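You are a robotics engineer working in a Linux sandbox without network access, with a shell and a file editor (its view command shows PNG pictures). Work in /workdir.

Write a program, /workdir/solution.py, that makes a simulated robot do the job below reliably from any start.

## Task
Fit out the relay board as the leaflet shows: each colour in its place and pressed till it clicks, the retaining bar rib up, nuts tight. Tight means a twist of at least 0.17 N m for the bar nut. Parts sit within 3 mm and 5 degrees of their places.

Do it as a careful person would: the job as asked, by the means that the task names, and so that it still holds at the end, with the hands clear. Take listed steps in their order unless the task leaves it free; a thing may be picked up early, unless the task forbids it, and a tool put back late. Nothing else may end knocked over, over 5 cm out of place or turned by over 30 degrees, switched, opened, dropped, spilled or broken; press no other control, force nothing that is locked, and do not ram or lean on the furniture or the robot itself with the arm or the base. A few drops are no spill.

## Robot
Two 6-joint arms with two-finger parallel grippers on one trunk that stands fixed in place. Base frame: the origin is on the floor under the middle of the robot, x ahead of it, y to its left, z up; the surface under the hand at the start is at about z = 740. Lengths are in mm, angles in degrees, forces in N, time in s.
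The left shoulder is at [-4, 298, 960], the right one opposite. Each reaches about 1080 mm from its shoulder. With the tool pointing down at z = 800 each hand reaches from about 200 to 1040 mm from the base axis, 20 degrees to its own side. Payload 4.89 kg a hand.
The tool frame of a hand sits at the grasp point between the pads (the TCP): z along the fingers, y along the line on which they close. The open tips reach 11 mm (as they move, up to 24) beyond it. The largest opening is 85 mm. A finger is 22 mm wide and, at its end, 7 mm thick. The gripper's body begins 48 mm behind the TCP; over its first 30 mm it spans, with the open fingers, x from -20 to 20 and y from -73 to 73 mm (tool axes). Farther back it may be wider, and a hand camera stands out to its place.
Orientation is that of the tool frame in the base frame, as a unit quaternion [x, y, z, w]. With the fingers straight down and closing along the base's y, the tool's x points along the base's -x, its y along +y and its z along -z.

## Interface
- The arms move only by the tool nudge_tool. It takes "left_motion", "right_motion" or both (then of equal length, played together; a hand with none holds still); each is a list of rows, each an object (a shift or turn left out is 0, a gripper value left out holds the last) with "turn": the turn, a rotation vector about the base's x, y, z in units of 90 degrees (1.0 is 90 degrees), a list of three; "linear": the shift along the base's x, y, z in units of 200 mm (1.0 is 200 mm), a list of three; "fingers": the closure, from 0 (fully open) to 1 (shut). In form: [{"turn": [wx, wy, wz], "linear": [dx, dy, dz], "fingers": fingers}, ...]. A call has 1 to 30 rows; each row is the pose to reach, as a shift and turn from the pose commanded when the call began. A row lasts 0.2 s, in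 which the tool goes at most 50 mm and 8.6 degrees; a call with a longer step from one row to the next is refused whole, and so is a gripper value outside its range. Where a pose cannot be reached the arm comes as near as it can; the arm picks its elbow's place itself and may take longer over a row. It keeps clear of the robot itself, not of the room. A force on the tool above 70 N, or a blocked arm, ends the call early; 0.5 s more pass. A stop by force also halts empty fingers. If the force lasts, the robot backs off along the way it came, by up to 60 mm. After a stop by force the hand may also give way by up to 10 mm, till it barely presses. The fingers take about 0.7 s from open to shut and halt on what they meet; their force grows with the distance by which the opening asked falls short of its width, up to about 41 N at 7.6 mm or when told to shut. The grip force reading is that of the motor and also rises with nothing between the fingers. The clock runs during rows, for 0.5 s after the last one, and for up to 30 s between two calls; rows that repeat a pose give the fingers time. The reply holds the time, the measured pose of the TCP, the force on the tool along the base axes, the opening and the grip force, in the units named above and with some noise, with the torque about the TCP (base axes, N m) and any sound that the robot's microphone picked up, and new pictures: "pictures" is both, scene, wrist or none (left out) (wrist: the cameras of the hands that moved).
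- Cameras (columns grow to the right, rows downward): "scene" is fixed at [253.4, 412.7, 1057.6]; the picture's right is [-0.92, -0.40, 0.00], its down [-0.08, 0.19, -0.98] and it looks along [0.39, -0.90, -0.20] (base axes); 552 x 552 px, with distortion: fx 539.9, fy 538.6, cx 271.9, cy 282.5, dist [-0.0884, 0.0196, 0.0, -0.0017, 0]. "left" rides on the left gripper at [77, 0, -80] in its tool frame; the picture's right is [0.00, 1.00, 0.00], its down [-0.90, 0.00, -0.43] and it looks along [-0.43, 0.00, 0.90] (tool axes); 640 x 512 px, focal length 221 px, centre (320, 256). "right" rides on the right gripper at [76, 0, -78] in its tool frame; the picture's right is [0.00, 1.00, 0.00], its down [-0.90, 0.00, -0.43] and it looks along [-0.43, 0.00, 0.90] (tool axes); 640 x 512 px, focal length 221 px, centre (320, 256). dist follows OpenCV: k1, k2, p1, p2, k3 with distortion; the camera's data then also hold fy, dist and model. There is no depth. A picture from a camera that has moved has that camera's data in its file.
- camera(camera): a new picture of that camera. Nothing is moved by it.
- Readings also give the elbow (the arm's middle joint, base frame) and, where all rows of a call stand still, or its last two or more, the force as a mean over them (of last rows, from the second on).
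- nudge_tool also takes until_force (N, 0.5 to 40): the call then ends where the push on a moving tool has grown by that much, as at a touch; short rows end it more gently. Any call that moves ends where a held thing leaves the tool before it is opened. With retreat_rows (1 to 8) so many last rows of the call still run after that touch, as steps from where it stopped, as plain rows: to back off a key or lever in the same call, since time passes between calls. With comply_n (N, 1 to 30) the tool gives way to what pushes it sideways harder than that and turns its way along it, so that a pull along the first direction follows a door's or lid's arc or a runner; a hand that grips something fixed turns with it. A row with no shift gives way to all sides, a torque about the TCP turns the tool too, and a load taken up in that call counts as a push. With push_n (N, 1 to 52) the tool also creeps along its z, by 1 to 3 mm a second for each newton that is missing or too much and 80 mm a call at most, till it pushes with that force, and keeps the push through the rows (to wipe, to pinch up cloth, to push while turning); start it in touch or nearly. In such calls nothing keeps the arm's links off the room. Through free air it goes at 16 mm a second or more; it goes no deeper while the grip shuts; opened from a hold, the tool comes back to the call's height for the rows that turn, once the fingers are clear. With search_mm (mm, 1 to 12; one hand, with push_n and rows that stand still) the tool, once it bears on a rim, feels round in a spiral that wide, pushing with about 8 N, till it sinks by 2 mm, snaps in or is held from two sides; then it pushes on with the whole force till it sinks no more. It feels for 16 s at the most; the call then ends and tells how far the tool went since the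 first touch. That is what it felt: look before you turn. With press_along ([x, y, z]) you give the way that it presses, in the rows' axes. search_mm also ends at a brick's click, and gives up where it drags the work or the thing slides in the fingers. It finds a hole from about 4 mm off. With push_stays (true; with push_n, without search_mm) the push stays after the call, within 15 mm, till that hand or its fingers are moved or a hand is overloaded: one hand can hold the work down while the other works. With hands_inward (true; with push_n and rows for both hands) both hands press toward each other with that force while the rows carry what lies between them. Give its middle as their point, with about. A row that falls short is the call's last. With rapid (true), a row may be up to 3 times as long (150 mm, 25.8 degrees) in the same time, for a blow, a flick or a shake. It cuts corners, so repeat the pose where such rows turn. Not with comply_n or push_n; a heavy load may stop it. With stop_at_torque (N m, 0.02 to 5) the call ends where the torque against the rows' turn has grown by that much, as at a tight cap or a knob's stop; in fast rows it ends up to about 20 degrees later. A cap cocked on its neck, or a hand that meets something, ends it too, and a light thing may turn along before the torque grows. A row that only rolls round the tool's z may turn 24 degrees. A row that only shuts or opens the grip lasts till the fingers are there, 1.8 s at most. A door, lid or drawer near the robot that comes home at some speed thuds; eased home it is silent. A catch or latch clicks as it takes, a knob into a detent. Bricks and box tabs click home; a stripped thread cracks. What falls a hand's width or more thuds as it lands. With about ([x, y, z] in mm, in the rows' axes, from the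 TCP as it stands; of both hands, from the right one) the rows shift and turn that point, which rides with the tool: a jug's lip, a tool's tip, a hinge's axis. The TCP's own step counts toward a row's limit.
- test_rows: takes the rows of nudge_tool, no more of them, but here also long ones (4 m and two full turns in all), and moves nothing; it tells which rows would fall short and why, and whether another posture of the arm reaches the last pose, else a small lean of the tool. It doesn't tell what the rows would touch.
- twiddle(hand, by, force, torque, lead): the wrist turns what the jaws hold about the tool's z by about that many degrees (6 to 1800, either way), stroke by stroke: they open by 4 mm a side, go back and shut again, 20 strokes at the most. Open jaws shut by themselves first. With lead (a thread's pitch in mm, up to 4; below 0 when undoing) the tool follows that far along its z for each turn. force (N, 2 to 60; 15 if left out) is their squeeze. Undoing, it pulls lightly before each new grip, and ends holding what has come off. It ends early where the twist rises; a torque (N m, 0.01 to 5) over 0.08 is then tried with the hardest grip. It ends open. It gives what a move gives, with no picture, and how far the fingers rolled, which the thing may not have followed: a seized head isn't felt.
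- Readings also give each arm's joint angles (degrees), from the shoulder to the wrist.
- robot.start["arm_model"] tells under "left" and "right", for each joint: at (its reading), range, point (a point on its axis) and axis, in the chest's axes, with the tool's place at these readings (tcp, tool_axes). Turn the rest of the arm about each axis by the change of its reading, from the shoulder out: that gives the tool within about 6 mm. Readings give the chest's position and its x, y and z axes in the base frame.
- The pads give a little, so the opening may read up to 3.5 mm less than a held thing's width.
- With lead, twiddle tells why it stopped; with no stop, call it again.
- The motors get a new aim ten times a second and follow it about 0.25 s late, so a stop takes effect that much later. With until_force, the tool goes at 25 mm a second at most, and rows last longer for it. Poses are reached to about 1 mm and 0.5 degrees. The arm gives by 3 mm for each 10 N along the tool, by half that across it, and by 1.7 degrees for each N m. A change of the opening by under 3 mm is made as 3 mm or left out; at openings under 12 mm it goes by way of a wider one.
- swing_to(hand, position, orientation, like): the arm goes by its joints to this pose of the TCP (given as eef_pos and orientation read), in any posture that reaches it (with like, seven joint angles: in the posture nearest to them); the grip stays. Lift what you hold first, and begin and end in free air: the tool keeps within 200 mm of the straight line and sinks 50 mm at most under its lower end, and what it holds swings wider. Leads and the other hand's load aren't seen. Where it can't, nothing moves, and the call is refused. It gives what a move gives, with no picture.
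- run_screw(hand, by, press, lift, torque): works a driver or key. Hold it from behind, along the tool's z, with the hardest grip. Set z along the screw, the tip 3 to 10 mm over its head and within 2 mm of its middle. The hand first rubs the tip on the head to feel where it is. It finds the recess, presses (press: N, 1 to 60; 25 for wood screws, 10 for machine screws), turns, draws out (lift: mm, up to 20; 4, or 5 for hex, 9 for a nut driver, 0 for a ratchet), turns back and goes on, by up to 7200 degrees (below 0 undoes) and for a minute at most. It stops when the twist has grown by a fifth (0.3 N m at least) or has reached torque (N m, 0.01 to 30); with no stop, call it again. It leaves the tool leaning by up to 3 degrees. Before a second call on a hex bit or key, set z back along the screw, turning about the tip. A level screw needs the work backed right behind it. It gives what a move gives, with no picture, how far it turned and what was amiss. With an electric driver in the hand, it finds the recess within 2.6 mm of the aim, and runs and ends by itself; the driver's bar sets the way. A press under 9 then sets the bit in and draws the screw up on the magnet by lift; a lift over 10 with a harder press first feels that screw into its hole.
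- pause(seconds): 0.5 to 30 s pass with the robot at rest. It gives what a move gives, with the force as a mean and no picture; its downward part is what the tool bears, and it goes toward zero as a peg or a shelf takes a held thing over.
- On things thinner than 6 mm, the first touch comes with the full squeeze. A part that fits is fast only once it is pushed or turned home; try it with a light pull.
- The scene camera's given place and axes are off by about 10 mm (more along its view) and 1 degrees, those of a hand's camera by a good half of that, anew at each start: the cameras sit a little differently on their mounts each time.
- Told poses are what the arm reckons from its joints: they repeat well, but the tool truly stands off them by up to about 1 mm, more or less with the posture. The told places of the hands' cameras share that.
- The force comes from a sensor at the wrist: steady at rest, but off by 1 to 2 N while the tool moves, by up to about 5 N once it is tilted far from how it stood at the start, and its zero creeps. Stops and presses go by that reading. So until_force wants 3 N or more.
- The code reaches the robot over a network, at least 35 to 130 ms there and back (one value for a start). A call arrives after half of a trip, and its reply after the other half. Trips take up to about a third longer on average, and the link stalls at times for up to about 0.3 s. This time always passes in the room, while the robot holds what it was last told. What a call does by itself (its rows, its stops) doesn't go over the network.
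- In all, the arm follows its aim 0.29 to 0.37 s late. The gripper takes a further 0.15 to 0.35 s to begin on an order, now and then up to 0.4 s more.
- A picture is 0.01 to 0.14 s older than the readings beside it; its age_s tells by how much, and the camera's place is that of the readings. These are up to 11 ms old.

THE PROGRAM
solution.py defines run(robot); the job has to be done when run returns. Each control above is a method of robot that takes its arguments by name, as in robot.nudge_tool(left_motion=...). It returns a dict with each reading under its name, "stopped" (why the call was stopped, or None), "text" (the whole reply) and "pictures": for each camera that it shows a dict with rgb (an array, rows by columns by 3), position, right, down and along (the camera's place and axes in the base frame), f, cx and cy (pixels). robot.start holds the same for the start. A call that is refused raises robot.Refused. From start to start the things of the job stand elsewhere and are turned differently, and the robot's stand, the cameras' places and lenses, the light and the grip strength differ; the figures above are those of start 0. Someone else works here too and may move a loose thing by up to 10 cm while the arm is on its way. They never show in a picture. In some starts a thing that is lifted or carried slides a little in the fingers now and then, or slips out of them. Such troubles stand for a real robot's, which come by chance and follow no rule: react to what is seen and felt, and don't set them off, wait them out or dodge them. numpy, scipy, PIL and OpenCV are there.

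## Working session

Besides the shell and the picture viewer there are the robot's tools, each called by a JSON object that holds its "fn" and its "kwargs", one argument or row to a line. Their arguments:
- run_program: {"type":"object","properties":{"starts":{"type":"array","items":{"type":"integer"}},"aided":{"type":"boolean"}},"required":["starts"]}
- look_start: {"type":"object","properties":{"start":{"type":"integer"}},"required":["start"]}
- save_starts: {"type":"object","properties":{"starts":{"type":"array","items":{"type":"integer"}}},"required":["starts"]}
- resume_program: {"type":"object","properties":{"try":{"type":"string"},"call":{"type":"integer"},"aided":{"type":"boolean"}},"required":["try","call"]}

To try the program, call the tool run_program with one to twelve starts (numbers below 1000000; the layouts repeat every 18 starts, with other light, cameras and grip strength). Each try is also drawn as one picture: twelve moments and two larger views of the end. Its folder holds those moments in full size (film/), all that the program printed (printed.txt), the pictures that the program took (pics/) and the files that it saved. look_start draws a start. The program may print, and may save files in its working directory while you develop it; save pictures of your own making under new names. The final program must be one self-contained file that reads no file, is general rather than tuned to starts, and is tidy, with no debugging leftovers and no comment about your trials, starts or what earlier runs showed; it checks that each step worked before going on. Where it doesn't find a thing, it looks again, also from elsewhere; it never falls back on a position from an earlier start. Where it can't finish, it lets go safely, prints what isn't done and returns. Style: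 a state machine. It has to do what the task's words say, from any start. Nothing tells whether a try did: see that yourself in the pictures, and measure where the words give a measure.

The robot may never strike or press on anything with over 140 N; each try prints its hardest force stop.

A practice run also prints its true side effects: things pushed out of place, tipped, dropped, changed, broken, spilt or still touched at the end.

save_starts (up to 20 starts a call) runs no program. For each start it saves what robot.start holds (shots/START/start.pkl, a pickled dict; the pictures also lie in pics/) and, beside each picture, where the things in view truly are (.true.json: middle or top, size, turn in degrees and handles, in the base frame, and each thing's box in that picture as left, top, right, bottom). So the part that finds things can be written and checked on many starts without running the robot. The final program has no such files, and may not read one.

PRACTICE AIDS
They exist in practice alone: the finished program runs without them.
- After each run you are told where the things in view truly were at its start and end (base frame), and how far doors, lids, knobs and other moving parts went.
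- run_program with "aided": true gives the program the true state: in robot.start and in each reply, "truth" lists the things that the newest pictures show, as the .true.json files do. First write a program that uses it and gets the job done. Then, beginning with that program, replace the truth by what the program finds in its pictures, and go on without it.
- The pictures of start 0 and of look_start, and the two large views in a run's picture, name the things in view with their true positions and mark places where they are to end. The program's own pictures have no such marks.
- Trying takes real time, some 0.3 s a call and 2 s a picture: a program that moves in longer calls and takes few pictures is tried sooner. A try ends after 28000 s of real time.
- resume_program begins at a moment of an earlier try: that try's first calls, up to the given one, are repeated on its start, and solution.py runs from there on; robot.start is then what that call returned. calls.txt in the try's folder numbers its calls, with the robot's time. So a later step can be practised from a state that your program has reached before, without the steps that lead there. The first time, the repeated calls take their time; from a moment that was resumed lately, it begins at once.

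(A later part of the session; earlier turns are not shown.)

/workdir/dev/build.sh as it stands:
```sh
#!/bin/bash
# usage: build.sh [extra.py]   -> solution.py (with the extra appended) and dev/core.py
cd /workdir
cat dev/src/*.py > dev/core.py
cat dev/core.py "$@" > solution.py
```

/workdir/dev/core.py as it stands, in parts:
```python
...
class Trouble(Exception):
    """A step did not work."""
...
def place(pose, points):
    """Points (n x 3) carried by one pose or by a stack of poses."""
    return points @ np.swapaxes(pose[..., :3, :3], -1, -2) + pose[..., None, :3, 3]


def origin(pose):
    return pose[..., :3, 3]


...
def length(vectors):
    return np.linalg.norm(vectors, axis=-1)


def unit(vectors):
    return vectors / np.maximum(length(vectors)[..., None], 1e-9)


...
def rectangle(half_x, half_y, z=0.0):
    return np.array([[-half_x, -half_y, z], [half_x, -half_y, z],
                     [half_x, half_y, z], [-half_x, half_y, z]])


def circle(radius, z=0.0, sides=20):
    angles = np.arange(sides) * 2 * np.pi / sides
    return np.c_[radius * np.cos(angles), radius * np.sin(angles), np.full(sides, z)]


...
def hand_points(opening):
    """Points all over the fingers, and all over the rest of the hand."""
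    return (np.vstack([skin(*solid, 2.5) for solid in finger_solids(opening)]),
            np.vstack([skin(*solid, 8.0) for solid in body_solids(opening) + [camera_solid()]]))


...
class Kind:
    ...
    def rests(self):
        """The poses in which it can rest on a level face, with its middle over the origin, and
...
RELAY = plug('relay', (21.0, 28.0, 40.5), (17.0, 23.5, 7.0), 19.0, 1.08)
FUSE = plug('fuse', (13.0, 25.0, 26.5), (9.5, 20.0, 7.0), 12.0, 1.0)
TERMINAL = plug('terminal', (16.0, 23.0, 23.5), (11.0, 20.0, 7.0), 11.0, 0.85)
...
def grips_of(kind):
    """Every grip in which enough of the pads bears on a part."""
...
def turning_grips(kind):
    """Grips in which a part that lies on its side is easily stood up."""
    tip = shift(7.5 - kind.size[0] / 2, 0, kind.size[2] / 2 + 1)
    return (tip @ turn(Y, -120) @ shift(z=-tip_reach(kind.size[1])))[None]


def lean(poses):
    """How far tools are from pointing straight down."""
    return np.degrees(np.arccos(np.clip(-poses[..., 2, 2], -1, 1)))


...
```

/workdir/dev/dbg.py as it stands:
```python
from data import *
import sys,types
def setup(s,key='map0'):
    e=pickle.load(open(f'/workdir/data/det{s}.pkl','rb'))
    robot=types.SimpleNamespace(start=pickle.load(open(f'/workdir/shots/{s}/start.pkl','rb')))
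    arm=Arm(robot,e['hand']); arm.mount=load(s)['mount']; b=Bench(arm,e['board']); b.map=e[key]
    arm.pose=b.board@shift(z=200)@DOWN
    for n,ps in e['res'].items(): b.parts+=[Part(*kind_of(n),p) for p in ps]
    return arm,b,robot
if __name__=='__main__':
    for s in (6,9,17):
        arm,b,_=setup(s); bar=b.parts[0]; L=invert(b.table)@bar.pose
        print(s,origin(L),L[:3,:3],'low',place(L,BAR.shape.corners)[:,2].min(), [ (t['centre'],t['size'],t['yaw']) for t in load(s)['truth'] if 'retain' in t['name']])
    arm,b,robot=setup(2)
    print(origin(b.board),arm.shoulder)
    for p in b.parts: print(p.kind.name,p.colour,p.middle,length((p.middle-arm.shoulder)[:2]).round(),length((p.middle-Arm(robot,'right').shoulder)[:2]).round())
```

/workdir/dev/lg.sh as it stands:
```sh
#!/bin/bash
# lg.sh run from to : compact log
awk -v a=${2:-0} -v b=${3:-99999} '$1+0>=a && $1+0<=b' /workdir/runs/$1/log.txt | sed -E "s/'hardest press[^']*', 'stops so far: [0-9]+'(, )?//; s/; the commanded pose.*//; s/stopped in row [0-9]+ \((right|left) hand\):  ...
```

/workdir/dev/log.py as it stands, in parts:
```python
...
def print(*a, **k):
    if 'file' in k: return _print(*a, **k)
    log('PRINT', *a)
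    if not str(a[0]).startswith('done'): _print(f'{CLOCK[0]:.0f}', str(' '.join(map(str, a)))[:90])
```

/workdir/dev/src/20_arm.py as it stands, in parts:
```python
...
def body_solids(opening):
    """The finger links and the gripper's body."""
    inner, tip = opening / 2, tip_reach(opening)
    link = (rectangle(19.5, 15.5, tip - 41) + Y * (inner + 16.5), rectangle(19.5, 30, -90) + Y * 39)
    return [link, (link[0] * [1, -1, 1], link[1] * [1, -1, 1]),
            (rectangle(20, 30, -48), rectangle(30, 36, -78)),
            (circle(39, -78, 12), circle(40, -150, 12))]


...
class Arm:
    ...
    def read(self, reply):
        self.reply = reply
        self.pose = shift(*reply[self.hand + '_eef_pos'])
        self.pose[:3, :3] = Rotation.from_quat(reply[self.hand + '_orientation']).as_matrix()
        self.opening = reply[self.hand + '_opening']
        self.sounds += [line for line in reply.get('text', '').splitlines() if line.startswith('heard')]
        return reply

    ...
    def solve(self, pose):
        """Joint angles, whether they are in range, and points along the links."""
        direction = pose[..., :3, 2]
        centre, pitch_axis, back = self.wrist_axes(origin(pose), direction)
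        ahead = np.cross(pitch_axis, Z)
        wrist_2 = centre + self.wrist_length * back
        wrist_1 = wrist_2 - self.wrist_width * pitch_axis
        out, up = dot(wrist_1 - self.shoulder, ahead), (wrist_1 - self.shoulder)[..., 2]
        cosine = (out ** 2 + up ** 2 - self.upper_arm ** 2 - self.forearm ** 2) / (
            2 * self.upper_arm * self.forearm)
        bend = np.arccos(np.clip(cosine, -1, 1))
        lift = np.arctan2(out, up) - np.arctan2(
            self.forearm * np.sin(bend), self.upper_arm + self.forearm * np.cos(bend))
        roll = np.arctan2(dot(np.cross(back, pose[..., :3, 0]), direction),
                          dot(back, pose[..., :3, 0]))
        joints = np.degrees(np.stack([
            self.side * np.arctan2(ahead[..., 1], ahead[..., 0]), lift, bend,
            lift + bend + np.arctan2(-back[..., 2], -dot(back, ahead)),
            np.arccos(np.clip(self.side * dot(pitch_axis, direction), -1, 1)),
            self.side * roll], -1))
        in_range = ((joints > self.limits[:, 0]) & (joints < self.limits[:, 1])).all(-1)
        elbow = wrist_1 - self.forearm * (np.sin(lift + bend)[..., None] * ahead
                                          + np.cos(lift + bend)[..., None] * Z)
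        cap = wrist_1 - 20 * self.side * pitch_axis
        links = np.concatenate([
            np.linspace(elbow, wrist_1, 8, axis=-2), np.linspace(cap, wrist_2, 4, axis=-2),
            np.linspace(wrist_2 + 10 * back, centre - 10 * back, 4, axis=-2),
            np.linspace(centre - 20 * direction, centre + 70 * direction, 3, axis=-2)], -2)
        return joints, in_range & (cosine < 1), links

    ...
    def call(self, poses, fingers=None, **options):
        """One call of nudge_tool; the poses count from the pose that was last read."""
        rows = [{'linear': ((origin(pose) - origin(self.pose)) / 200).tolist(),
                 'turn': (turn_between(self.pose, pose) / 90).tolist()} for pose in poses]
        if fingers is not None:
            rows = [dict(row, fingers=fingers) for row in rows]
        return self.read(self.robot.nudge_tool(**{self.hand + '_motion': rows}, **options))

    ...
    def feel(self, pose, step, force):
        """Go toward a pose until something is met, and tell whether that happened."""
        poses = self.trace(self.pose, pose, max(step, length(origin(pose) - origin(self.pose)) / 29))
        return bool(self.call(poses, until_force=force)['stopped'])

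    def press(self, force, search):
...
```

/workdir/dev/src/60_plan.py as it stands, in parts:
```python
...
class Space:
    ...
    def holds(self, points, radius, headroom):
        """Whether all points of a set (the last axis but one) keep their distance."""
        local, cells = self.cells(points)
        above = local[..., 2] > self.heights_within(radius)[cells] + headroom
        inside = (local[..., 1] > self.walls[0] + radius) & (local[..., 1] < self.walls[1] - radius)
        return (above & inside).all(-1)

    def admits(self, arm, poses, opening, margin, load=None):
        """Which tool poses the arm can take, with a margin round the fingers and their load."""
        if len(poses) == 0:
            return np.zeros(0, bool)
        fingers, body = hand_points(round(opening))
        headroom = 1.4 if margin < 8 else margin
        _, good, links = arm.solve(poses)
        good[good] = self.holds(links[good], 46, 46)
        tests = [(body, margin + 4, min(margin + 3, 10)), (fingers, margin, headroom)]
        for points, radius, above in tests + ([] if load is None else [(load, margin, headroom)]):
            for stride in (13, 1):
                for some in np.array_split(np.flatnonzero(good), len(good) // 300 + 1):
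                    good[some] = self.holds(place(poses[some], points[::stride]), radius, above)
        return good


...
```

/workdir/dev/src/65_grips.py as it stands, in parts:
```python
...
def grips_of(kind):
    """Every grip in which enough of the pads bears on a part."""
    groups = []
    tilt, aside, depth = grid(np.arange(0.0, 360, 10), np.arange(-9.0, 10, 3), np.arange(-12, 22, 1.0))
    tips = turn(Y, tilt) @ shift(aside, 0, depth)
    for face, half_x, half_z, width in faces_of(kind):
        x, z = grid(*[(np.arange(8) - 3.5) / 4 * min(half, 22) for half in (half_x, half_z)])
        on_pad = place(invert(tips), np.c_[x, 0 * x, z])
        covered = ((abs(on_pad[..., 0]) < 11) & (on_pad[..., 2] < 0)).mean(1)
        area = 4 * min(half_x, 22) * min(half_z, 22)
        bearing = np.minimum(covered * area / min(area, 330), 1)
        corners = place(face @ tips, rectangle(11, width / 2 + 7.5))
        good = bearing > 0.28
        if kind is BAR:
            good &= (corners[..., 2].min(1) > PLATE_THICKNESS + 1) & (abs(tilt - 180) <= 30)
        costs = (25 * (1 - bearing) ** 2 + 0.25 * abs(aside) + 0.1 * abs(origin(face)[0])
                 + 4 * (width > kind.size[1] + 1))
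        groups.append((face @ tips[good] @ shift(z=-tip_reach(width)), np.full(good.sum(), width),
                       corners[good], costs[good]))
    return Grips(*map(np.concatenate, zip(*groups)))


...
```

```bash
cd /workdir && W=220 dev/lg.sh 015_start0 0 9999 | grep -v "approach \[\|take \[\|finish_step\|carry \[" | grep -v "refine" | head -150; nproc; free -g
```

```text
 3.3 find_board [ 535.4 -604.5 1042.2] op 85.2 #3
 6.1 confirm_board [ 705.2 -350.4 930.3] op 85.2 #4
 27.9 calibrate_camera [ 662.8 -336.1 863.1] op 85.2 #10
 61.9 . [ 790.1 -440.9 763.5] op 0.0 F [0.1, -0.1, 0.7] ["TOUCH
 63.5 map_table board [ 679.2 -360.8 753.5] -0.06 mount [ 85.1 0.8 -90.4] parts 16 #22
 63.5 choose orange relay at [ 565.7 -181.2 750. ] up 0.0 w28.0 (8.0, 3.0) lean 30>60 to [ 559.4 -180.7 739.5] up 1 final False #22
 111.7 . [ 547. -193.3 774.9] op 27.9 F [1.0, 1.2, 1.1] ["TOUCH
 115.0 set_down [ 546.6 -193.2 822.1] op 44.7 #33
 115.0 choose orange relay at [ 559.4 -180.7 759.7] up 1.0 w28.0 (8.0, 3.0) lean 0>0 to [ 721.5 -288.8 753.5] up 1 final True #33
 129.8 . [ 653.5 -241.9 859.2] op 0.0 F [-0.1, 0.1, -0.2] ['the held thing left the tool
 129.8 carry RAISED Trouble('a move was stopped: the held thing left the tool
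 129.8 PRINT carry: a move was stopped: the held thing left the tool
 131.3 recover [ 653.3 -242. 859.3] op 0.0 #40
 174.3 search board [ 679.2 -360.8 753.5] -0.06 mount [ 85.1 0.8 -90.4] parts 16 #51
 174.3 choose orange relay at [ 599.2 -208.2 759.7] up 1.0 w28.0 (8.0, 3.0) lean 0>0 to [ 721.5 -288.8 753.5] up 1 final True #51
 196.2 . [ 721. -289.4 803.7] op 27.9 F [-0.2, 1.1, 1.2] ["TOUCH
 202.6 . [ 720.8 -288.2 796.1] op 27.9 F [-1.2, -0.7, 4.3] ['went: [-0.3, 1.4, -5.6]', 'heard: snap', 'SANK
 202.6 fit [ 720.8 -288.2 796.1] op 27.9 off [-0.7 1.3 0.1] #60
 206.9 PRINT done: orange relay in K1
 206.9 choose blue relay at [ 827.1 -233.9 750. ] up 0.0 w28.0 (8.0, 3.0) lean 30>60 to [ 739.5 -100.9 739.5] up 1 final False #62
 236.5 . [ 735.5 -116.1 790.6] op 27.9 F [0.9, 0.9, -1.5] ['the right forearm leant on something, up to 77 N', 'the arm was blocked (forearm on something outside)
 239.8 set_down [ 735.7 -116.1 838.8] op 44.7 #73
 239.8 choose blue relay at [ 739.5 -100.9 759.7] up 1.0 w28.0 (8.0, 3.0) lean 0>0 to [ 721.5 -336.8 753.5] up 1 final True #73
 262.4 . [ 720.9 -335.4 801.6] op 27.9 F [-1.1, 2.6, 1.8] ["TOUCH
 268.7 . [ 720.6 -334.3 795.6] op 27.9 F [-0.8, -0.3, 5.2] ['went: [-0.3, 1.1, -5.8]', 'heard: snap', 'SANK
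 268.7 fit [ 720.6 -334.3 795.6] op 27.9 off [-0.9 2.4 -0.2] #82
 272.9 PRINT done: blue relay in K2
 272.9 choose blue relay at [ 610.9 -106.1 750. ] up 0.0 w28.0 (8.0, 3.0) lean 40>50 to [ 639.5 -160.8 739.5] up 1 final False #84
 303.0 . [ 647.4 -146.6 778.4] op 27.9 F [0.8, 0.5, 1.3] ["TOUCH
 306.5 set_down [ 647.7 -146.7 826.7] op 44.7 #96
 306.5 choose blue relay at [ 639.5 -160.8 759.7] up 1.0 w28.0 (8.0, 3.0) lean 0>0 to [ 721.4 -384.8 753.5] up 1 final True #96
 327.8 . [ 721.1 -385.3 802.2] op 27.9 F [-0.8, 3.1, 2.1] ["TOUCH
 336.9 . [ 720.3 -385. 796.3] op 27.9 F [-1.9, 0.5, 4.4] ['went: [-0.8, 0.1, -5.6]', 'heard: snap', 'SANK
 336.9 fit [ 720.3 -385. 796.3] op 27.9 off [-1.1 1.5 0. ] #105
 340.6 PRINT done: blue relay in K3
 340.6 choose orange relay at [ 484. -123.3 750. ] up 0.0 w28.0 (8.0, 3.0) lean 30>60 to [ 539.5 -140.7 739.5] up 1 final False #107
 345.0 choose orange relay at [ 483.9 -122.5 750. ] up 0.0 w28.0 (8.0, 3.0) lean 20>70 to [ 539.4 -180.7 739.5] up 1 final False #108
 369.5 . [ 548.5 -164.1 765.6] op 27.9 F [0.8, 0.8, 1.2] ["TOUCH
 372.9 set_down [ 548.4 -164.6 814.1] op 44.7 #119
 372.9 choose orange relay at [ 539.4 -180.7 759.7] up 1.0 w28.0 (8.0, 3.0) lean 0>0 to [ 721.4 -432.8 753.5] up 1 final True #119
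 394.2 . [ 721.1 -432.3 804.4] op 27.9 F [-0.1, 0.8, 0.4] ["TOUCH
 402.6 . [ 720.5 -433.2 796.8] op 27.9 F [-1.7, 3.0, 3.1] ['went: [-0.6, -0.8, -5.5]', 'heard: snap', 'SANK
 402.6 fit [ 720.5 -433.2 796.8] op 27.9 off [-0.9 -0.7 0. ] #128
 406.7 PRINT done: orange relay in K4
 406.7 choose red fuse at [ 480. -372.4 746. ] up 0.0 w25.0 (8.0, 3.0) lean 20>70 to [ 519.1 -540.6 739.5] up 1 final False #130
 434.5 . [ 503.2 -555.9 762. ] op 24.9 F [1.6, 0.9, 0.4] ["TOUCH
 437.8 set_down [ 503.7 -555.4 809.8] op 41.7 #141
 437.8 choose red fuse at [ 519.1 -540.6 752.7] up 1.0 w25.0 (8.0, 3.0) lean 0>0 to [ 674.6 -305.8 753.5] up 1 final True #141
 461.5 . [ 673.3 -305.4 796.9] op 25.2 F [-3.2, -0.1, 1.4] ["TOUCH
 468.6 . [ 670.6 -305.7 788.7] op 25.2 F [-0.9, 0.4, 5.3] ['went: [-2.7, -0.1, -6.5]', 'heard: snap', 'SANK
 468.6 fit [ 670.6 -305.7 788.7] op 25.2 off [-3.7 0.1 -0.4] #150
 472.8 PRINT done: red fuse in F1
 472.8 choose yellow fuse at [ 816.8 -398.7 746. ] up 0.0 w25.0 (8.0, 3.0) lean 20>70 to [ 559.4 -180.7 739.5] up 1 final False #152
 488.1 . [ 778.9 -373.1 859.5] op 0.0 F [0.8, 0.7, 0.1] ['the held thing left the tool
 488.1 carry RAISED Trouble('a move was stopped: the held thing left the tool
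 488.1 PRINT carry: a move was stopped: the held thing left the tool
 489.7 recover [ 779. -373.3 859.5] op 0.0 #159
 503.4 search board [ 679.2 -360.8 753.5] -0.06 mount [ 85.1 0.8 -90.4] parts 16 #162
 503.4 choose yellow fuse at [ 783.1 -419.1 746. ] up 0.0 w25.0 (5.0, 2.0) lean 20>70 to [ 699.5 -100.8 739.5] up 1 final False #162
 517.1 take RAISED Trouble('the fingers shut to 0 mm, not on the yellow fuse') call 167
 517.1 PRINT take: the fingers shut to 0 mm, not on the yellow fuse
 521.5 recover [ 791.1 -406.5 849.8] op 36.0 #169
 536.6 search board [ 679.2 -360.8 753.5] -0.06 mount [ 85.1 0.8 -90.4] parts 16 #172
 536.6 choose yellow fuse at [ 823. -349.7 746. ] up 0.0 w27.0 (8.0, 3.0) lean 0>0 to [ 802.8 -233.7 746. ] up 0 final False #172
 560.7 . [ 799. -220.5 766.3] op 26.7 F [0.4, 0.0, 1.9] ["TOUCH
 564.0 set_down [ 798.9 -220.8 814.4] op 43.5 #182
 564.0 choose yellow fuse at [ 799.4 -220.9 746. ] up 0.0 w25.0 (8.0, 3.0) lean 20>70 to [619.5 -80.7 739.5] up 1 final False #182
 587.3 . [635.3 -96.6 766.5] op 25.2 F [0.5, -1.4, 0.6] ["TOUCH
 590.6 set_down [635. -96.6 814.8] op 42.0 #192
 590.6 choose yellow fuse at [619.5 -80.7 752.7] up 1.0 w25.0 (8.0, 3.0) lean 0>0 to [ 674.5 -360.8 753.5] up 1 final True #192
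 612.4 . [ 674.7 -360.8 795.7] op 24.9 F [-0.3, 0.4, 1.3] ["TOUCH
 620.1 . [ 672.3 -359.9 789. ] op 24.9 F [-0.3, -0.4, 5.5] ['went: [-2.4, 0.9, -6.5]', 'heard: snap', 'SANK
 620.1 fit [ 672.3 -359.9 789. ] op 24.9 off [-2.2 0.9 -0.4] #201
 624.3 PRINT done: yellow fuse in F2
 624.3 choose brown fuse at [ 738.1 -172. 746. ] up 0.0 w25.0 (8.0, 3.0) lean 20>70 to [ 659.5 -100.8 739.5] up 1 final False #203
 648.0 . [ 674.9 -116.3 766.2] op 25.2 F [0.4, -1.1, 2.0] ["TOUCH
 651.3 set_down [ 674.8 -116.4 813.6] op 42.0 #213
 651.3 choose brown fuse at [ 659.5 -100.8 752.7] up 1.0 w25.0 (8.0, 3.0) lean 0>0 to [ 674.5 -415.8 753.5] up 1 final True #213
 673.5 . [ 674.1 -415.3 795.7] op 24.9 F [-1.4, 1.5, 1.9] ["TOUCH
 683.8 . [ 672.1 -414.6 789.4] op 24.9 F [-0.6, 1.4, 4.5] ['went: [-2.2, 0.7, -6.1]', 'heard: snap', 'SANK
 683.8 fit [ 672.1 -414.6 789.4] op 24.9 off [-2.5 1.2 -0.4] #222
 687.9 PRINT done: brown fuse in F3
 687.9 choose green terminal at [ 632.3 -551.5 747.5] up 0.0 w23.0 (8.0, 3.0) lean 20>70 to [ 539.1 -540.7 739.5] up 1 final False #224
 708.9 . [ 558.1 -546.2 769.5] op 23.1 F [0.7, -0.6, 0.2] ["TOUCH
 708.9 set_down RAISED Trouble('the spot on the table is not free') call 231
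 708.9 PRINT set_down: the spot on the table is not free
 713.1 recover [ 558. -545.8 849.5] op 23.1 #233
 713.1 put_aside green terminal at [ 538.6 -540.4 798.6] up 1.0 w23.0 (8.0, 3.0) lean 70>70 to [ 559.4 -180.7 739.5] up 1 final False #233
 722.6 . [ 578.8 -175. 764.1] op 23.1 F [0.7, -1.1, 1.1] ["TOUCH
 726.1 set_down [ 579.4 -176.1 812.3] op 39.6 #238
 726.1 choose green terminal at [ 559.4 -180.7 751.2] up 1.0 w23.0 (8.0, 3.0) lean 0>0 to [ 631.9 -282.7 753.5] up 1 final True #238
 746.3 . [ 630.5 -282.2 795.7] op 23.1 F [-1.9, 1.6, 2.3] ["TOUCH
 755.2 . [ 628.8 -282.6 787.7] op 23.1 F [-0.3, 0.7, 5.1] ['went: [-1.7, -0.4, -6.7]', 'heard: snap', 'SANK
 755.2 fit [ 628.8 -282.6 787.7] op 23.1 off [-2.8 0.1 -0.5] #247
 759.4 PRINT done: green terminal in X1
 759.4 choose green terminal at [ 663.6 -603.3 747.5] up 0.0 w23.0 (8.0, 3.0) lean 0>0 to [ 684.9 -570.6 747.5] up 0 final False #249
 783.3 . [ 677. -584.2 766.3] op 22.8 F [0.6, 0.6, 1.1] ["TOUCH
 786.6 set_down [ 677. -583.8 814.2] op 39.6 #259
 786.6 choose green terminal at [ 679. -580.8 747.5] up 0.0 w23.0 (8.0, 3.0) lean 20>70 to [ 619. -620.7 739.5] up 1 final False #259
 814.6 . [ 636.8 -609.9 763.7] op 22.8 F [0.4, 0.3, 0.9] ["TOUCH
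 817.9 set_down [ 636.9 -610.6 811.2] op 39.6 #270
 817.9 choose green terminal at [ 619. -620.7 751.2] up 1.0 w23.0 (8.0, 3.0) lean 0>0 to [ 631.9 -334.7 753.5] up 1 final True #270
 838.8 . [ 631.1 -334.2 796.4] op 22.8 F [-2.9, 1.6, 1.5] ["TOUCH
 847.7 . [ 629.3 -334.7 788.2] op 22.8 F [-0.3, 0.3, 5.2] ['went: [-1.8, -0.2, -6.7]', 'heard: snap', 'SANK
 847.7 fit [ 629.3 -334.7 788.2] op 22.8 off [-2.6 0. -0.5] #279
 851.4 PRINT done: green terminal in X2
 851.4 choose grey terminal at [ 713. -519.9 747.5] up 0.0 w24.0 (8.0, 3.0) lean 0>0 to [ 693.2 -571. 747.5] up 0 final False #281
 875.6 . [ 698.7 -560.8 767.9] op 24.0 F [0.1, 1.4, 1.1] ["TOUCH
 878.9 set_down [ 698.5 -561. 815.7] op 40.8 #291
 878.9 choose grey terminal at [ 699. -560.8 747.5] up 0.0 w23.0 (8.0, 3.0) lean 20>70 to [ 659. -620.8 739.5] up 1 final False #291
 899.2 . [ 676. -602.2 834.7] op 0.0 F [0.8, 0.6, 0.6] ['the held thing left the tool
 899.2 carry RAISED Trouble('a move was stopped: the held thing left the tool
 899.2 PRINT carry: a move was stopped: the held thing left the tool
 901.9 recover [ 673.5 -599.8 849.5] op 0.0 #300
 951.0 search board [ 679.2 -360.8 753.5] -0.06 mount [ 85.1 0.8 -90.4] parts 16 #311
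 951.0 choose grey terminal at [688.9 39.3 751.2] up 1.0 w23.0 (8.0, 3.0) lean 0>0 to [ 631.8 -386.7 753.5] up 1 final True #311
 978.0 . [ 630.9 -386.6 795.2] op 24.9 F [0.5, -0.1, 2.1] ["TOUCH
 991.3 . [ 628.2 -388.2 786.4] op 23.1 F [0.5, 0.0, 3.6] ['went: [-2.7, -1.6, -8.7]', 'SANK
 998.8 . [ 632. -386.5 787.6] op 23.1 F [0.2, 0.0, 1.1] ["TOUCH
 1008.3 . [ 628.3 -389. 786.4] op 23.1 F [-0.6, 0.1, 4.2] ['went: [-3.9, -2.6, -1.2]', 'SANK
 1009.8 fit RAISED Trouble('the grey terminal in X3 did not go home') call 325
 1009.8 PRINT fit: the grey terminal in X3 did not go home
 1013.2 recover [ 628.3 -389.5 849.6] op 23.1 #327
 1013.2 put_aside grey terminal at [ 631.8 -386.7 812.7] up 1.0 w23.0 (8.0, 3.0) lean 0>0 to [ 619. -560.7 739.5] up 1 final False #327
 1025.7 . [ 618.5 -560.6 769.6] op 23.1 F [0.6, 0.2, 1.5] ["TOUCH
 1029.0 set_down [ 618.3 -561. 817.3] op 39.3 #332
 1029.0 choose grey terminal at [ 619. -560.7 751.2] up 1.0 w23.0 (8.0, 3.0) lean 0>0 to [ 631.8 -386.7 753.5] up 1 final True #332
 1030.9 choose grey terminal at [ 623. -562.7 751.2] up 1.0 w23.0 (8.0, 3.0) lean 0>0 to [ 631.8 -386.7 753.5] up 1 final True #333
 1051.7 . [ 632.5 -387.1 795.6] op 23.1 F [-0.4, 0.1, 2.1] ["TOUCH
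 1069.0 . [ 633.2 -390.3 795.4] op 23.1 F [4.0, 6.5, 6.6] ['went: [0.7, -3.2, -0.2]', ]
 1074.0 . [ 632. -386.4 795.2] op 23.1 F [-0.2, 0.2, 1.5] ["TOUCH
 1086.1 . [ 628.5 -388.2 786.7] op 23.1 F [0.5, 0.1, 3.6] ['went: [-3.4, -1.9, -8.5]', 'SANK
 1087.5 fit RAISED Trouble('the grey terminal in X3 did not go home') call 347
 1087.5 PRINT fit: the grey terminal in X3 did not go home
 1090.9 recover [ 628.7 -389. 849.1] op 23.1 #349
 1090.9 put_aside grey terminal at [ 631.5 -386.1 812.5] up 1.0 w23.0 (8.0, 3.0) lean 0>0 to [ 619. -560.7 739.5] up 1 final False #349
 1103.4 . [ 619.9 -561. 770. ] op 23.1 F [0.3, 0.5, 1.8] ["TOUCH
 1106.7 set_down [ 619.4 -560.7 818.2] op 39.3 #354
 1106.7 choose grey terminal at [ 619. -560.7 751.2] up 1.0 w23.0 (8.0, 3.0) lean 0>0 to [ 631.8 -386.7 753.5] up 1 final True #354
 1108.6 choose grey terminal at [ 624.3 -562.7 751.2] up 1.0 w23.0 (8.0, 3.0) lean 0>0 to [ 631.8 -386.7 753.5] up 1 final True #355
 1129.5 . [ 632.2 -386.5 795. ] op 24.0 F [0.1, 0.3, 1.5] ["TOUCH
 1147.0 . [ 629.4 -389. 786.7] op 23.1 F [-0.3, -0.2, 3.2] ['went: [-2.8, -2.3, -8.2]', 'SANK
 1163.5 . [ 629.2 -389.7 786.5] op 23.1 F [-0.6, 0.4, 3.5] ['went: [-2.5, -3.2, -0.6]', 'SANK
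 1165.0 fit RAISED Trouble('the grey terminal in X3 did not go home') call 369
 1165.0 PRINT fit: the grey terminal in X3 did not go home
 1168.4 recover [ 628.9 -390.8 849.7] op 23.1 #371
 1168.4 put_aside grey terminal at [ 631.6 -386.4 813.2] up 1.0 w23.0 (8.0, 3.0) lean 0>0 to [ 619. -560.7 739.5] up 1 final False #371
 1180.8 . [ 619.7 -561. 770.1] op 23.1 F [-0.2, 0.3, 1.7] ["TOUCH
 1184.1 set_down [ 619.3 -561.1 818.8] op 39.3 #376
 1184.1 choose grey terminal at [ 619. -560.7 751.2] up 1.0 w23.0 (8.0, 3.0) lean 0>0 to [ 631.8 -386.7 753.5] up 1 final True #376
2
               total        used        free      shared  buff/cache   available
Mem:               3           0           3           0           0           3
Swap:              0           0           0
```

```bash
cd /workdir && cp -r dev/src bak/src_03 && python3 - <<'EOF'
import re
def sub(f,a,b,n=1):
    p='/workdir/dev/src/'+f; s=open(p).read(); assert s.count(a)==n,(f,a,s.count(a)); open(p,'w').write(s.replace(a,b))
sub('20_arm.py','''    """The finger links and the gripper's body."""''','''    """The finger links, the gripper's body and the plug of its lead."""''')
sub('20_arm.py','''            (circle(39, -78, 12), circle(40, -150, 12))]''','''            (circle(39, -78, 12), circle(40, -150, 12)),
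            (rectangle(14, 15, -82) - 43 * X, rectangle(14, 15, -122) - 43 * X)]''')
sub('20_arm.py','''        cap = wrist_1 - 20 * self.side * pitch_axis
        links = np.concatenate([
            np.linspace(elbow, wrist_1, 8, axis=-2), np.linspace(cap, wrist_2, 4, axis=-2),
            np.linspace(wrist_2 + 10 * back, centre - 10 * back, 4, axis=-2),
            np.linspace(centre - 20 * direction, centre + 70 * direction, 3, axis=-2)], -2)
''','''        ends = [(elbow, wrist_1 + 15 * unit(wrist_1 - elbow), 9),
                (wrist_1 - 45 * self.side * pitch_axis, wrist_2, 5),
                (wrist_2 + 55 * back, centre - 10 * back, 5),
                (centre - 45 * direction, centre + 70 * direction, 4)]
        links = np.concatenate([np.linspace(*link, axis=-2) for link in ends], -2)
''')
sub('20_arm.py','''        return bool(self.call(poses, until_force=force)['stopped'])
''','''        stop = self.call(poses, until_force=force)['stopped']
        if stop and 'force on the tool changed' not in stop:
            raise Trouble('a move was stopped: ' + stop)
        if not stop and length(origin(self.pose) - origin(pose)) > 8:
            raise Trouble('a move fell short')
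        return bool(stop)
''')
sub('60_plan.py','self.holds(links[good], 46, 46)','self.holds(links[good], 48, 52)')
sub('65_grips.py','np.arange(0.0, 360, 10), np.arange(-9.0, 10, 3)','np.arange(0.0, 360, 5), np.arange(-9.0, 10, 3)')
EOF
dev/build.sh; cat dev/py dev/data.py | head -60
(dev/py dev/plan_test.py 0 1 2 3 4 5 6 7 8 > /tmp/p1.txt 2>&1 & dev/py dev/plan_test.py 9 10 11 12 13 14 15 16 17 > /tmp/p2.txt 2>&1; wait); cat /tmp/p1.txt /tmp/p2.txt
```

```text
#!/bin/bash
OMP_NUM_THREADS=1 OPENBLAS_NUM_THREADS=1 PYTHONPATH=/workdir/dev:$PYTHONPATH exec python3 "$@"
import sys, glob, pickle, time; sys.path.insert(0,'/workdir/dev')
from core import *
from PIL import Image
np.set_printoptions(precision=2,suppress=True,linewidth=170)
def load(s):
    f=sorted(glob.glob(f'/workdir/data/{s}.pkl'))[-1]
    d=pickle.load(open(f,'rb'))
    d['views']=[]
    for sh in d['shots']:
        v=View(sh['picture'],sh['tool'],d['mount'],sh['opening']); v.tag=sh['tag']; d['views'].append(v)
    return d
def show(ims,cols,out='/tmp/m.png',gamma=1.0,scale=1):
    ims=[cv2.resize(np.clip(255*(np.clip(np.asarray(i,'f4'),0,255)/255)**gamma,0,255).astype('u1'),None,fx=scale,fy=scale,interpolation=cv2.INTER_CUBIC if scale>1 else cv2.INTER_AREA) for i in ims]
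    h=max(i.shape[0] for i in ims);w=max(i.shape[1] for i in ims)
    W=Image.new('RGB',(w*cols,h*((len(ims)+cols-1)//cols)))
    for k,i in enumerate(ims): W.paste(Image.fromarray(i),((k%cols)*w,(k//cols)*h))
    W.save(out)
def loadp(s,dz=0):
    d=load(s); p=Palette([v for v in d['views'] if v.tag=='board'],d['board']); d['palette']=p
    for v in d['views']: v.palette=p
    return d
def kind_of(name):
    w=name.split()
    if name=='retaining bar': return BAR,'metal'
    if name=='bar nut': return NUT,'black'
    if name=='pillar': return PILLAR,'white'
    return {'relay':RELAY,'fuse':FUSE,'terminal':TERMINAL}[w[1]],w[0]
def overlay(v,kind,pose,r=34,S=4):
    c=v.project(place(pose,kind.shape.middle[None]))[0]; lo=np.round(c).astype(int)-r
    im=cv2.resize(np.pad(v.rgb,((400,400),(400,400),(0,0)))[lo[1]+400:lo[1]+400+2*r,lo[0]+400:lo[0]+400+2*r],None,fx=S,fy=S,interpolation=cv2.INTER_CUBIC)
    pts,_=kind.shape.visible_edges(place(invert(pose),v.eye[None])[0])
    for q in (v.project(place(pose,pts))-lo+0.5)*S-0.5: cv2.circle(im,tuple(np.round(q).astype(int).tolist()),1,(255,0,255),-1)
    return im
def best_views(views,c,n=3,maxd=330):
    c=np.asarray(c,float)
    ring=c+circle(22,sides=6)
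    vs=[v for v in views if v.sees(ring).all() and length(v.eye-c)<maxd]
    vs.sort(key=lambda v:length(v.eye-c)*(1+length(v.eye[:2]-c[:2])/300))
    return vs[:n]
0 |r S(30,60,w28) F |r S(30,60,w28) F |r S(40,50,w28) F |r S(30,60,w28) F |f S(25,65,w25) F |f S(25,65,w25) F |f S(25,65,w25) F |t S(25,65,w23) F |t L(0,0,w23) L(0,0,w23) L(0,0,w23) L(0,0,w23) |t L(0,0,w24) S(25,65,w23) F |t S(25,65,w23) F |p F |p F |b F |n F |n F 32
1 bar aside: S(6,0,w14) |r L(5,5,w28) S(30,60,w28) F |r L(0,0,w41) S(40,50,w28) F |r S(25,65,w28) F |r S(30,60,w28) F |f L(0,0,w25) S(25,65,w25) F |f S(25,65,w25) F |f S(25,65,w25) F |t L(0,0,w23) L(0,0,w23) L(0,0,w23) L(0,0,w23) |t L(0,0,w23) L(0,0,w23) L(0,0,w23) L(0,0,w23) |t L(0,0,w23) L(0,0,w23) L(0,0,w23) L(0,0,w23) |t L(0,0,w23) S(25,65,w23) F |p F |p S(5,5,w16) F |b F |n S(5,5,w24) F |n S(20,20,w24) F 70
2 |r L(0,0,w28) S(25,65,w28) F |r L(0,0,w28) S(40,50,w28) F |r S(45,45,w28) F |r S(45,45,w28) F |f S(45,45,w25) F |f S(25,65,w25) F |f L(5,5,w27) S(30,60,w25) F |t L(0,0,w24) S(25,65,w23) F |t L(0,0,w23) L(0,0,w23) L(0,0,w23) L(0,0,w23) |t L(5,5,w24) S(25,65,w23) F |t L(0,0,w23) L(0,0,w23) L(0,0,w23) L(0,0,w23) |p S(20,20,w16) F |p S(30,30,w16) F |b F |n F |n S(20,20,w24) F 60
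3 |r S(30,60,w28) F |r S(25,65,w28) F |r L(0,0,w28) S(40,50,w28) F |r S(40,50,w28) F |f S(25,65,w25) F |f L(0,0,w27) S(25,65,w25) F |f Sn(25,65,w25) F |t Ln(0,0,w24) S(25,65,w23) F |t S(25,65,w23) F |t L(0,0,w24) S(25,65,w23) F |t L(5,5,w24) S(25,65,w23) F |p F |p F |b F |n F |n F 33
4 |r S(40,50,w28) F |r S(40,50,w28) F |r S(30,60,w28) F |r S(30,60,w28) F |f S(25,65,w25) F |f S(25,65,w25) F |f S(25,65,w25) F |t S(25,65,w23) F |t L(0,0,w23) L(0,0,w23) L(0,0,w23) L(0,0,w23) |t L(0,0,w24) S(25,65,w23) F |t S(25,65,w23) F |p F |p F |b F |n F |n S(5,5,w24) F 38
5 |r S(30,60,w28) F |r S(25,65,w28) F |r L(50,50,w41) [63] S(35,55,w28) F |r S(30,60,w28) F |f S(25,65,w25) F |f S(25,65,w25) F |f L(5,5,w25) S(25,65,w25) F |t L(5,5,w24) S(25,65,w23) F |t L(5,5,w24) S(25,65,w23) F |t L(5,5,w24) S(25,65,w23) F |t L(25,25,w24) S(35,55,w23) [69] F |p F |p F |b F |n F |n S(5,5,w24) F 30
6 |r L(0,0,w28) S(40,50,w28) F |r S(30,60,w28) F |r S(30,60,w28) F |r S(40,50,w28) F |f L(0,0,w25) S(25,65,w25) F |f S(25,65,w25) F |f S(25,65,w25) F |t L(0,0,w24) S(25,65,w23) F |t S(25,65,w23) F |t S(25,65,w23) F |t S(25,65,w23) F |p F |p F |b Sn(47,5,w14) F |n F |n F 34
7 |r S(40,50,w28) F |r S(30,60,w28) F |r S(25,65,w28) F |r S(30,60,w28) F |f S(25,65,w25) F |f S(25,65,w25) F |f L(5,5,w25) S(25,65,w25) F |t L(0,0,w24) S(25,65,w23) F |t L(0,0,w23) L(0,0,w23) L(0,0,w23) L(0,0,w23) |t L(0,0,w23) S(25,65,w23) F |t S(25,65,w23) F |p F |p F |b F |n S(5,5,w24) F |n S(25,25,w24) F 43
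8 |r S(30,60,w28) F |r S(40,50,w28) F |r S(30,60,w28) F |r S(40,50,w28) F |f Sn(45,45,w25) F |f S(25,65,w25) F |f S(25,65,w25) F |t L(10,10,w24) S(25,65,w23) F |t S(30,60,w23) F |t Ln(0,0,w24) S(25,65,w23) F |t S(25,65,w23) F |p F |p F |b F |n F |n S(5,5,w24) F 28
9 |r L(0,0,w41) S(40,50,w28) F |r S(25,65,w28) F |r S(30,60,w28) F |r S(40,50,w28) F |f S(25,65,w25) F |f S(45,45,w25) F |f S(25,65,w25) F |t S(25,65,w23) F |t S(25,65,w23) F |t S(25,65,w23) F |t L(20,20,w24) S(25,65,w23) F |p F |p S(10,10,w16) F |b Sn(41,15,w14) F |n F |n F 32
10 |r S(40,50,w28) F |r S(30,60,w28) F |r S(40,50,w28) F |r S(30,60,w28) F |f Sn(25,65,w25) F |f S(25,65,w25) F |f S(25,65,w25) F |t L(0,0,w23) L(0,0,w23) S(25,65,w23) F |t S(25,65,w23) F |t Sn(20,70,w23) F |t L(0,0,w24) S(25,65,w23) F |p F |p F |b F |n F |n F 32
11 bar aside: S(14,0,w14) |r S(40,50,w28) F |r S(25,65,w28) F |r S(30,60,w28) F |r S(40,50,w28) F |f L(0,0,w25) S(25,65,w25) F |f S(25,65,w25) F |f S(25,65,w25) F |t S(30,60,w23) F |t S(25,65,w23) F |t S(25,65,w23) F |t L(5,5,w23) L(0,0,w23) L(0,0,w23) L(0,0,w23) |p F |p F |b F |n F |n F 38
12 |r L(0,0,w41) S(30,60,w28) F |r S(40,50,w28) F |r S(40,50,w28) F |r L(0,0,w28) S(30,60,w28) F |f S(25,65,w25) F |f S(25,65,w25) F |f L(0,0,w25) S(25,65,w25) F |t S(25,65,w23) F |t S(25,65,w23) F |t S(25,65,w23) F |t S(25,65,w23) F |p F |p S(5,5,w16) F |b F |n F |n F 34
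13 |r L(20,20,w28) S(40,50,w28) F |r S(40,50,w28) F |r S(40,50,w28) F |r S(40,50,w28) F |f S(25,65,w25) F |f S(25,65,w25) F |f S(25,65,w25) F |t S(25,65,w23) F |t L(0,0,w23) L(0,0,w23) L(0,0,w23) L(0,0,w23) |t Sn(25,65,w23) F |t L(0,0,w23) L(0,0,w23) L(0,0,w23) L(0,0,w23) |p F |p F |b F |n F |n F 47
14 |r S(40,50,w28) F |r S(40,50,w28) F |r L(5,5,w28) S(40,50,w28) F |r S(40,50,w28) F |f L(0,0,w27) S(25,65,w25) F |f L(0,0,w27) S(25,65,w25) F |f S(25,65,w25) F |t S(45,45,w23) F |t S(25,65,w23) F |t L(0,0,w24) S(25,65,w23) F |t L(10,10,w24) S(25,65,w23) F |p F |p F |b F |n F |n F 35
15 bar aside: S(1,0,w14) |r S(40,50,w28) F |r S(40,50,w28) F |r S(25,65,w28) F |r L(0,0,w28) S(30,60,w28) F |f S(25,65,w25) F |f S(45,45,w25) F |f S(45,45,w25) F |t L(0,0,w23) S(25,65,w23) F |t S(25,65,w23) F |t S(50,40,w23) F |t S(25,65,w23) F |p F |p S(10,10,w16) F |b F |n F |n S(5,5,w24) F 37
16 bar aside: S(2,0,w14) |r S(30,60,w28) F |r S(25,65,w28) F |r S(40,50,w28) F |r L(0,0,w28) S(30,60,w28) F |f Ln(0,0,w25) S(25,65,w25) F |f S(25,65,w25) F |f S(25,65,w25) F |t L(5,5,w23) S(25,65,w23) F |t L(0,0,w24) S(25,65,w23) F |t L(5,5,w23) L(0,0,w23) L(0,0,w23) L(0,0,w23) |t L(15,15,w23) L(10,10,w23) L(5,5,w23) L(5,5,w23) |p F |p F |b F |n F |n F 51
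17 |r L(0,0,w28) S(40,50,w28) F |r L(0,0,w41) S(30,60,w28) F |r S(40,50,w28) F |r S(40,50,w28) F |f Sn(25,65,w25) F |f S(45,45,w25) F |f S(30,60,w25) F |t S(25,65,w23) F |t S(25,65,w23) F |t L(25,25,w24) S(25,65,w23) F |t LT(5,5,w24) S(25,65,w23) F |p F |p F |b S(2,0,w14) F |n F |n F 35
```

```bash
cd /workdir && cat > dev/t1.py <<'EOF'
from dbg import *
arm,b,_=setup(0)
for kind in (RELAY,FUSE,TERMINAL):
  grips=grips_of(kind)
  for ri in (1,2,3):
    pose=kind.rests[ri][0]; rest=kind.rests[0][0]
    now=(grips.tips@pose[2,:3]+pose[2,3]).min(1); later=(grips.tips@rest[2,:3]+rest[2,3]).min(1)
    leans=np.array([lean(pose@grips.poses),lean(rest@grips.poses)])
    able=(now>1.9)&(later>2.4)&(leans<72).all(0)&(abs((rest@grips.poses)[:,2,1])<.1)
    out={}
    for k in np.flatnonzero(able):
        t=rest@grips.poses[k]; f,body=hand_points(round(grips.widths[k]+16)); low=place(t,body)[:,2].min()
        t0=pose@grips.poses[k]; low0=place(t0,body)[:,2].min()
        key=(round(leans[0,k]),round(leans[1,k]),round(grips.widths[k]))
        if min(low,low0)>6: out.setdefault(key,[]).append(grips.costs[k])
    print(kind.name,ri,{k:(len(v),round(min(v),1)) for k,v in sorted(out.items())})
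  g=turning_grips(kind)[0]; print('turning',origin(g),lean(kind.rests[1][0]@g),lean(g))
EOF
dev/py dev/t1.py
```

```text
relay 1 {(20, 70, 28): (38, np.float64(0.8)), (25, 65, 28): (73, np.float64(0.0)), (30, 60, 28): (73, np.float64(0.0)), (35, 55, 28): (94, np.float64(0.1)), (40, 50, 28): (130, np.float64(0.1)), (45, 45, 28): (134, np.float64(0.1)), (50, 40, 28): (101, np.float64(0.4)), (55, 35, 28): (60, np.float64(0.8)), (60, 30, 28): (62, np.float64(0.7)), (65, 25, 28): (52, np.float64(1.4))}
relay 2 {(20, 70, 21): (65, np.float64(0.0)), (25, 65, 21): (120, np.float64(0.0)), (30, 60, 21): (121, np.float64(0.0)), (35, 55, 21): (167, np.float64(0.0)), (40, 50, 21): (222, np.float64(0.0)), (45, 45, 21): (234, np.float64(0.0)), (50, 40, 21): (198, np.float64(0.0)), (55, 35, 21): (121, np.float64(0.0)), (60, 30, 21): (105, np.float64(0.0)), (65, 25, 21): (99, np.float64(0.0)), (70, 20, 21): (9, np.float64(5.8))}
relay 3 {}
turning [17.52  0.   33.1 ] 29.999999999999964 60.00000000000001
fuse 1 {(25, 65, 25): (7, np.float64(6.2)), (30, 60, 25): (5, np.float64(7.8)), (35, 55, 25): (5, np.float64(8.2)), (40, 50, 25): (7, np.float64(9.9)), (45, 45, 25): (12, np.float64(9.4)), (50, 40, 25): (6, np.float64(9.9)), (55, 35, 25): (7, np.float64(11.1)), (60, 30, 25): (8, np.float64(8.9)), (65, 25, 25): (5, np.float64(9.7))}
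fuse 2 {(20, 70, 13): (11, np.float64(6.7)), (25, 65, 13): (52, np.float64(0.0)), (30, 60, 13): (50, np.float64(0.0)), (35, 55, 13): (50, np.float64(0.0)), (40, 50, 13): (84, np.float64(0.1)), (45, 45, 13): (86, np.float64(0.4)), (50, 40, 13): (72, np.float64(0.5)), (55, 35, 13): (43, np.float64(0.8)), (60, 30, 13): (44, np.float64(0.8)), (65, 25, 13): (38, np.float64(0.8))}
fuse 3 {}
turning [21.69  0.   26.2 ] 29.999999999999964 60.00000000000001
terminal 1 {(20, 70, 23): (1, np.float64(15.2)), (25, 65, 23): (13, np.float64(4.8)), (30, 60, 23): (11, np.float64(5.9)), (35, 55, 23): (10, np.float64(5.5)), (40, 50, 23): (10, np.float64(5.9)), (45, 45, 23): (14, np.float64(7.8)), (50, 40, 23): (10, np.float64(7.4)), (55, 35, 23): (11, np.float64(5.9)), (60, 30, 23): (12, np.float64(5.9)), (65, 25, 23): (9, np.float64(9.0))}
terminal 2 {(20, 70, 16): (3, np.float64(12.5)), (25, 65, 16): (33, np.float64(0.6)), (30, 60, 16): (31, np.float64(1.1)), (35, 55, 16): (29, np.float64(1.3)), (40, 50, 16): (43, np.float64(1.7)), (45, 45, 16): (56, np.float64(2.3)), (50, 40, 16): (44, np.float64(1.5)), (55, 35, 16): (26, np.float64(1.7)), (60, 30, 16): (30, np.float64(1.5)), (65, 25, 16): (25, np.float64(2.7))}
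terminal 3 {}
turning [20.29  0.   24.75] 29.999999999999964 60.00000000000001
```

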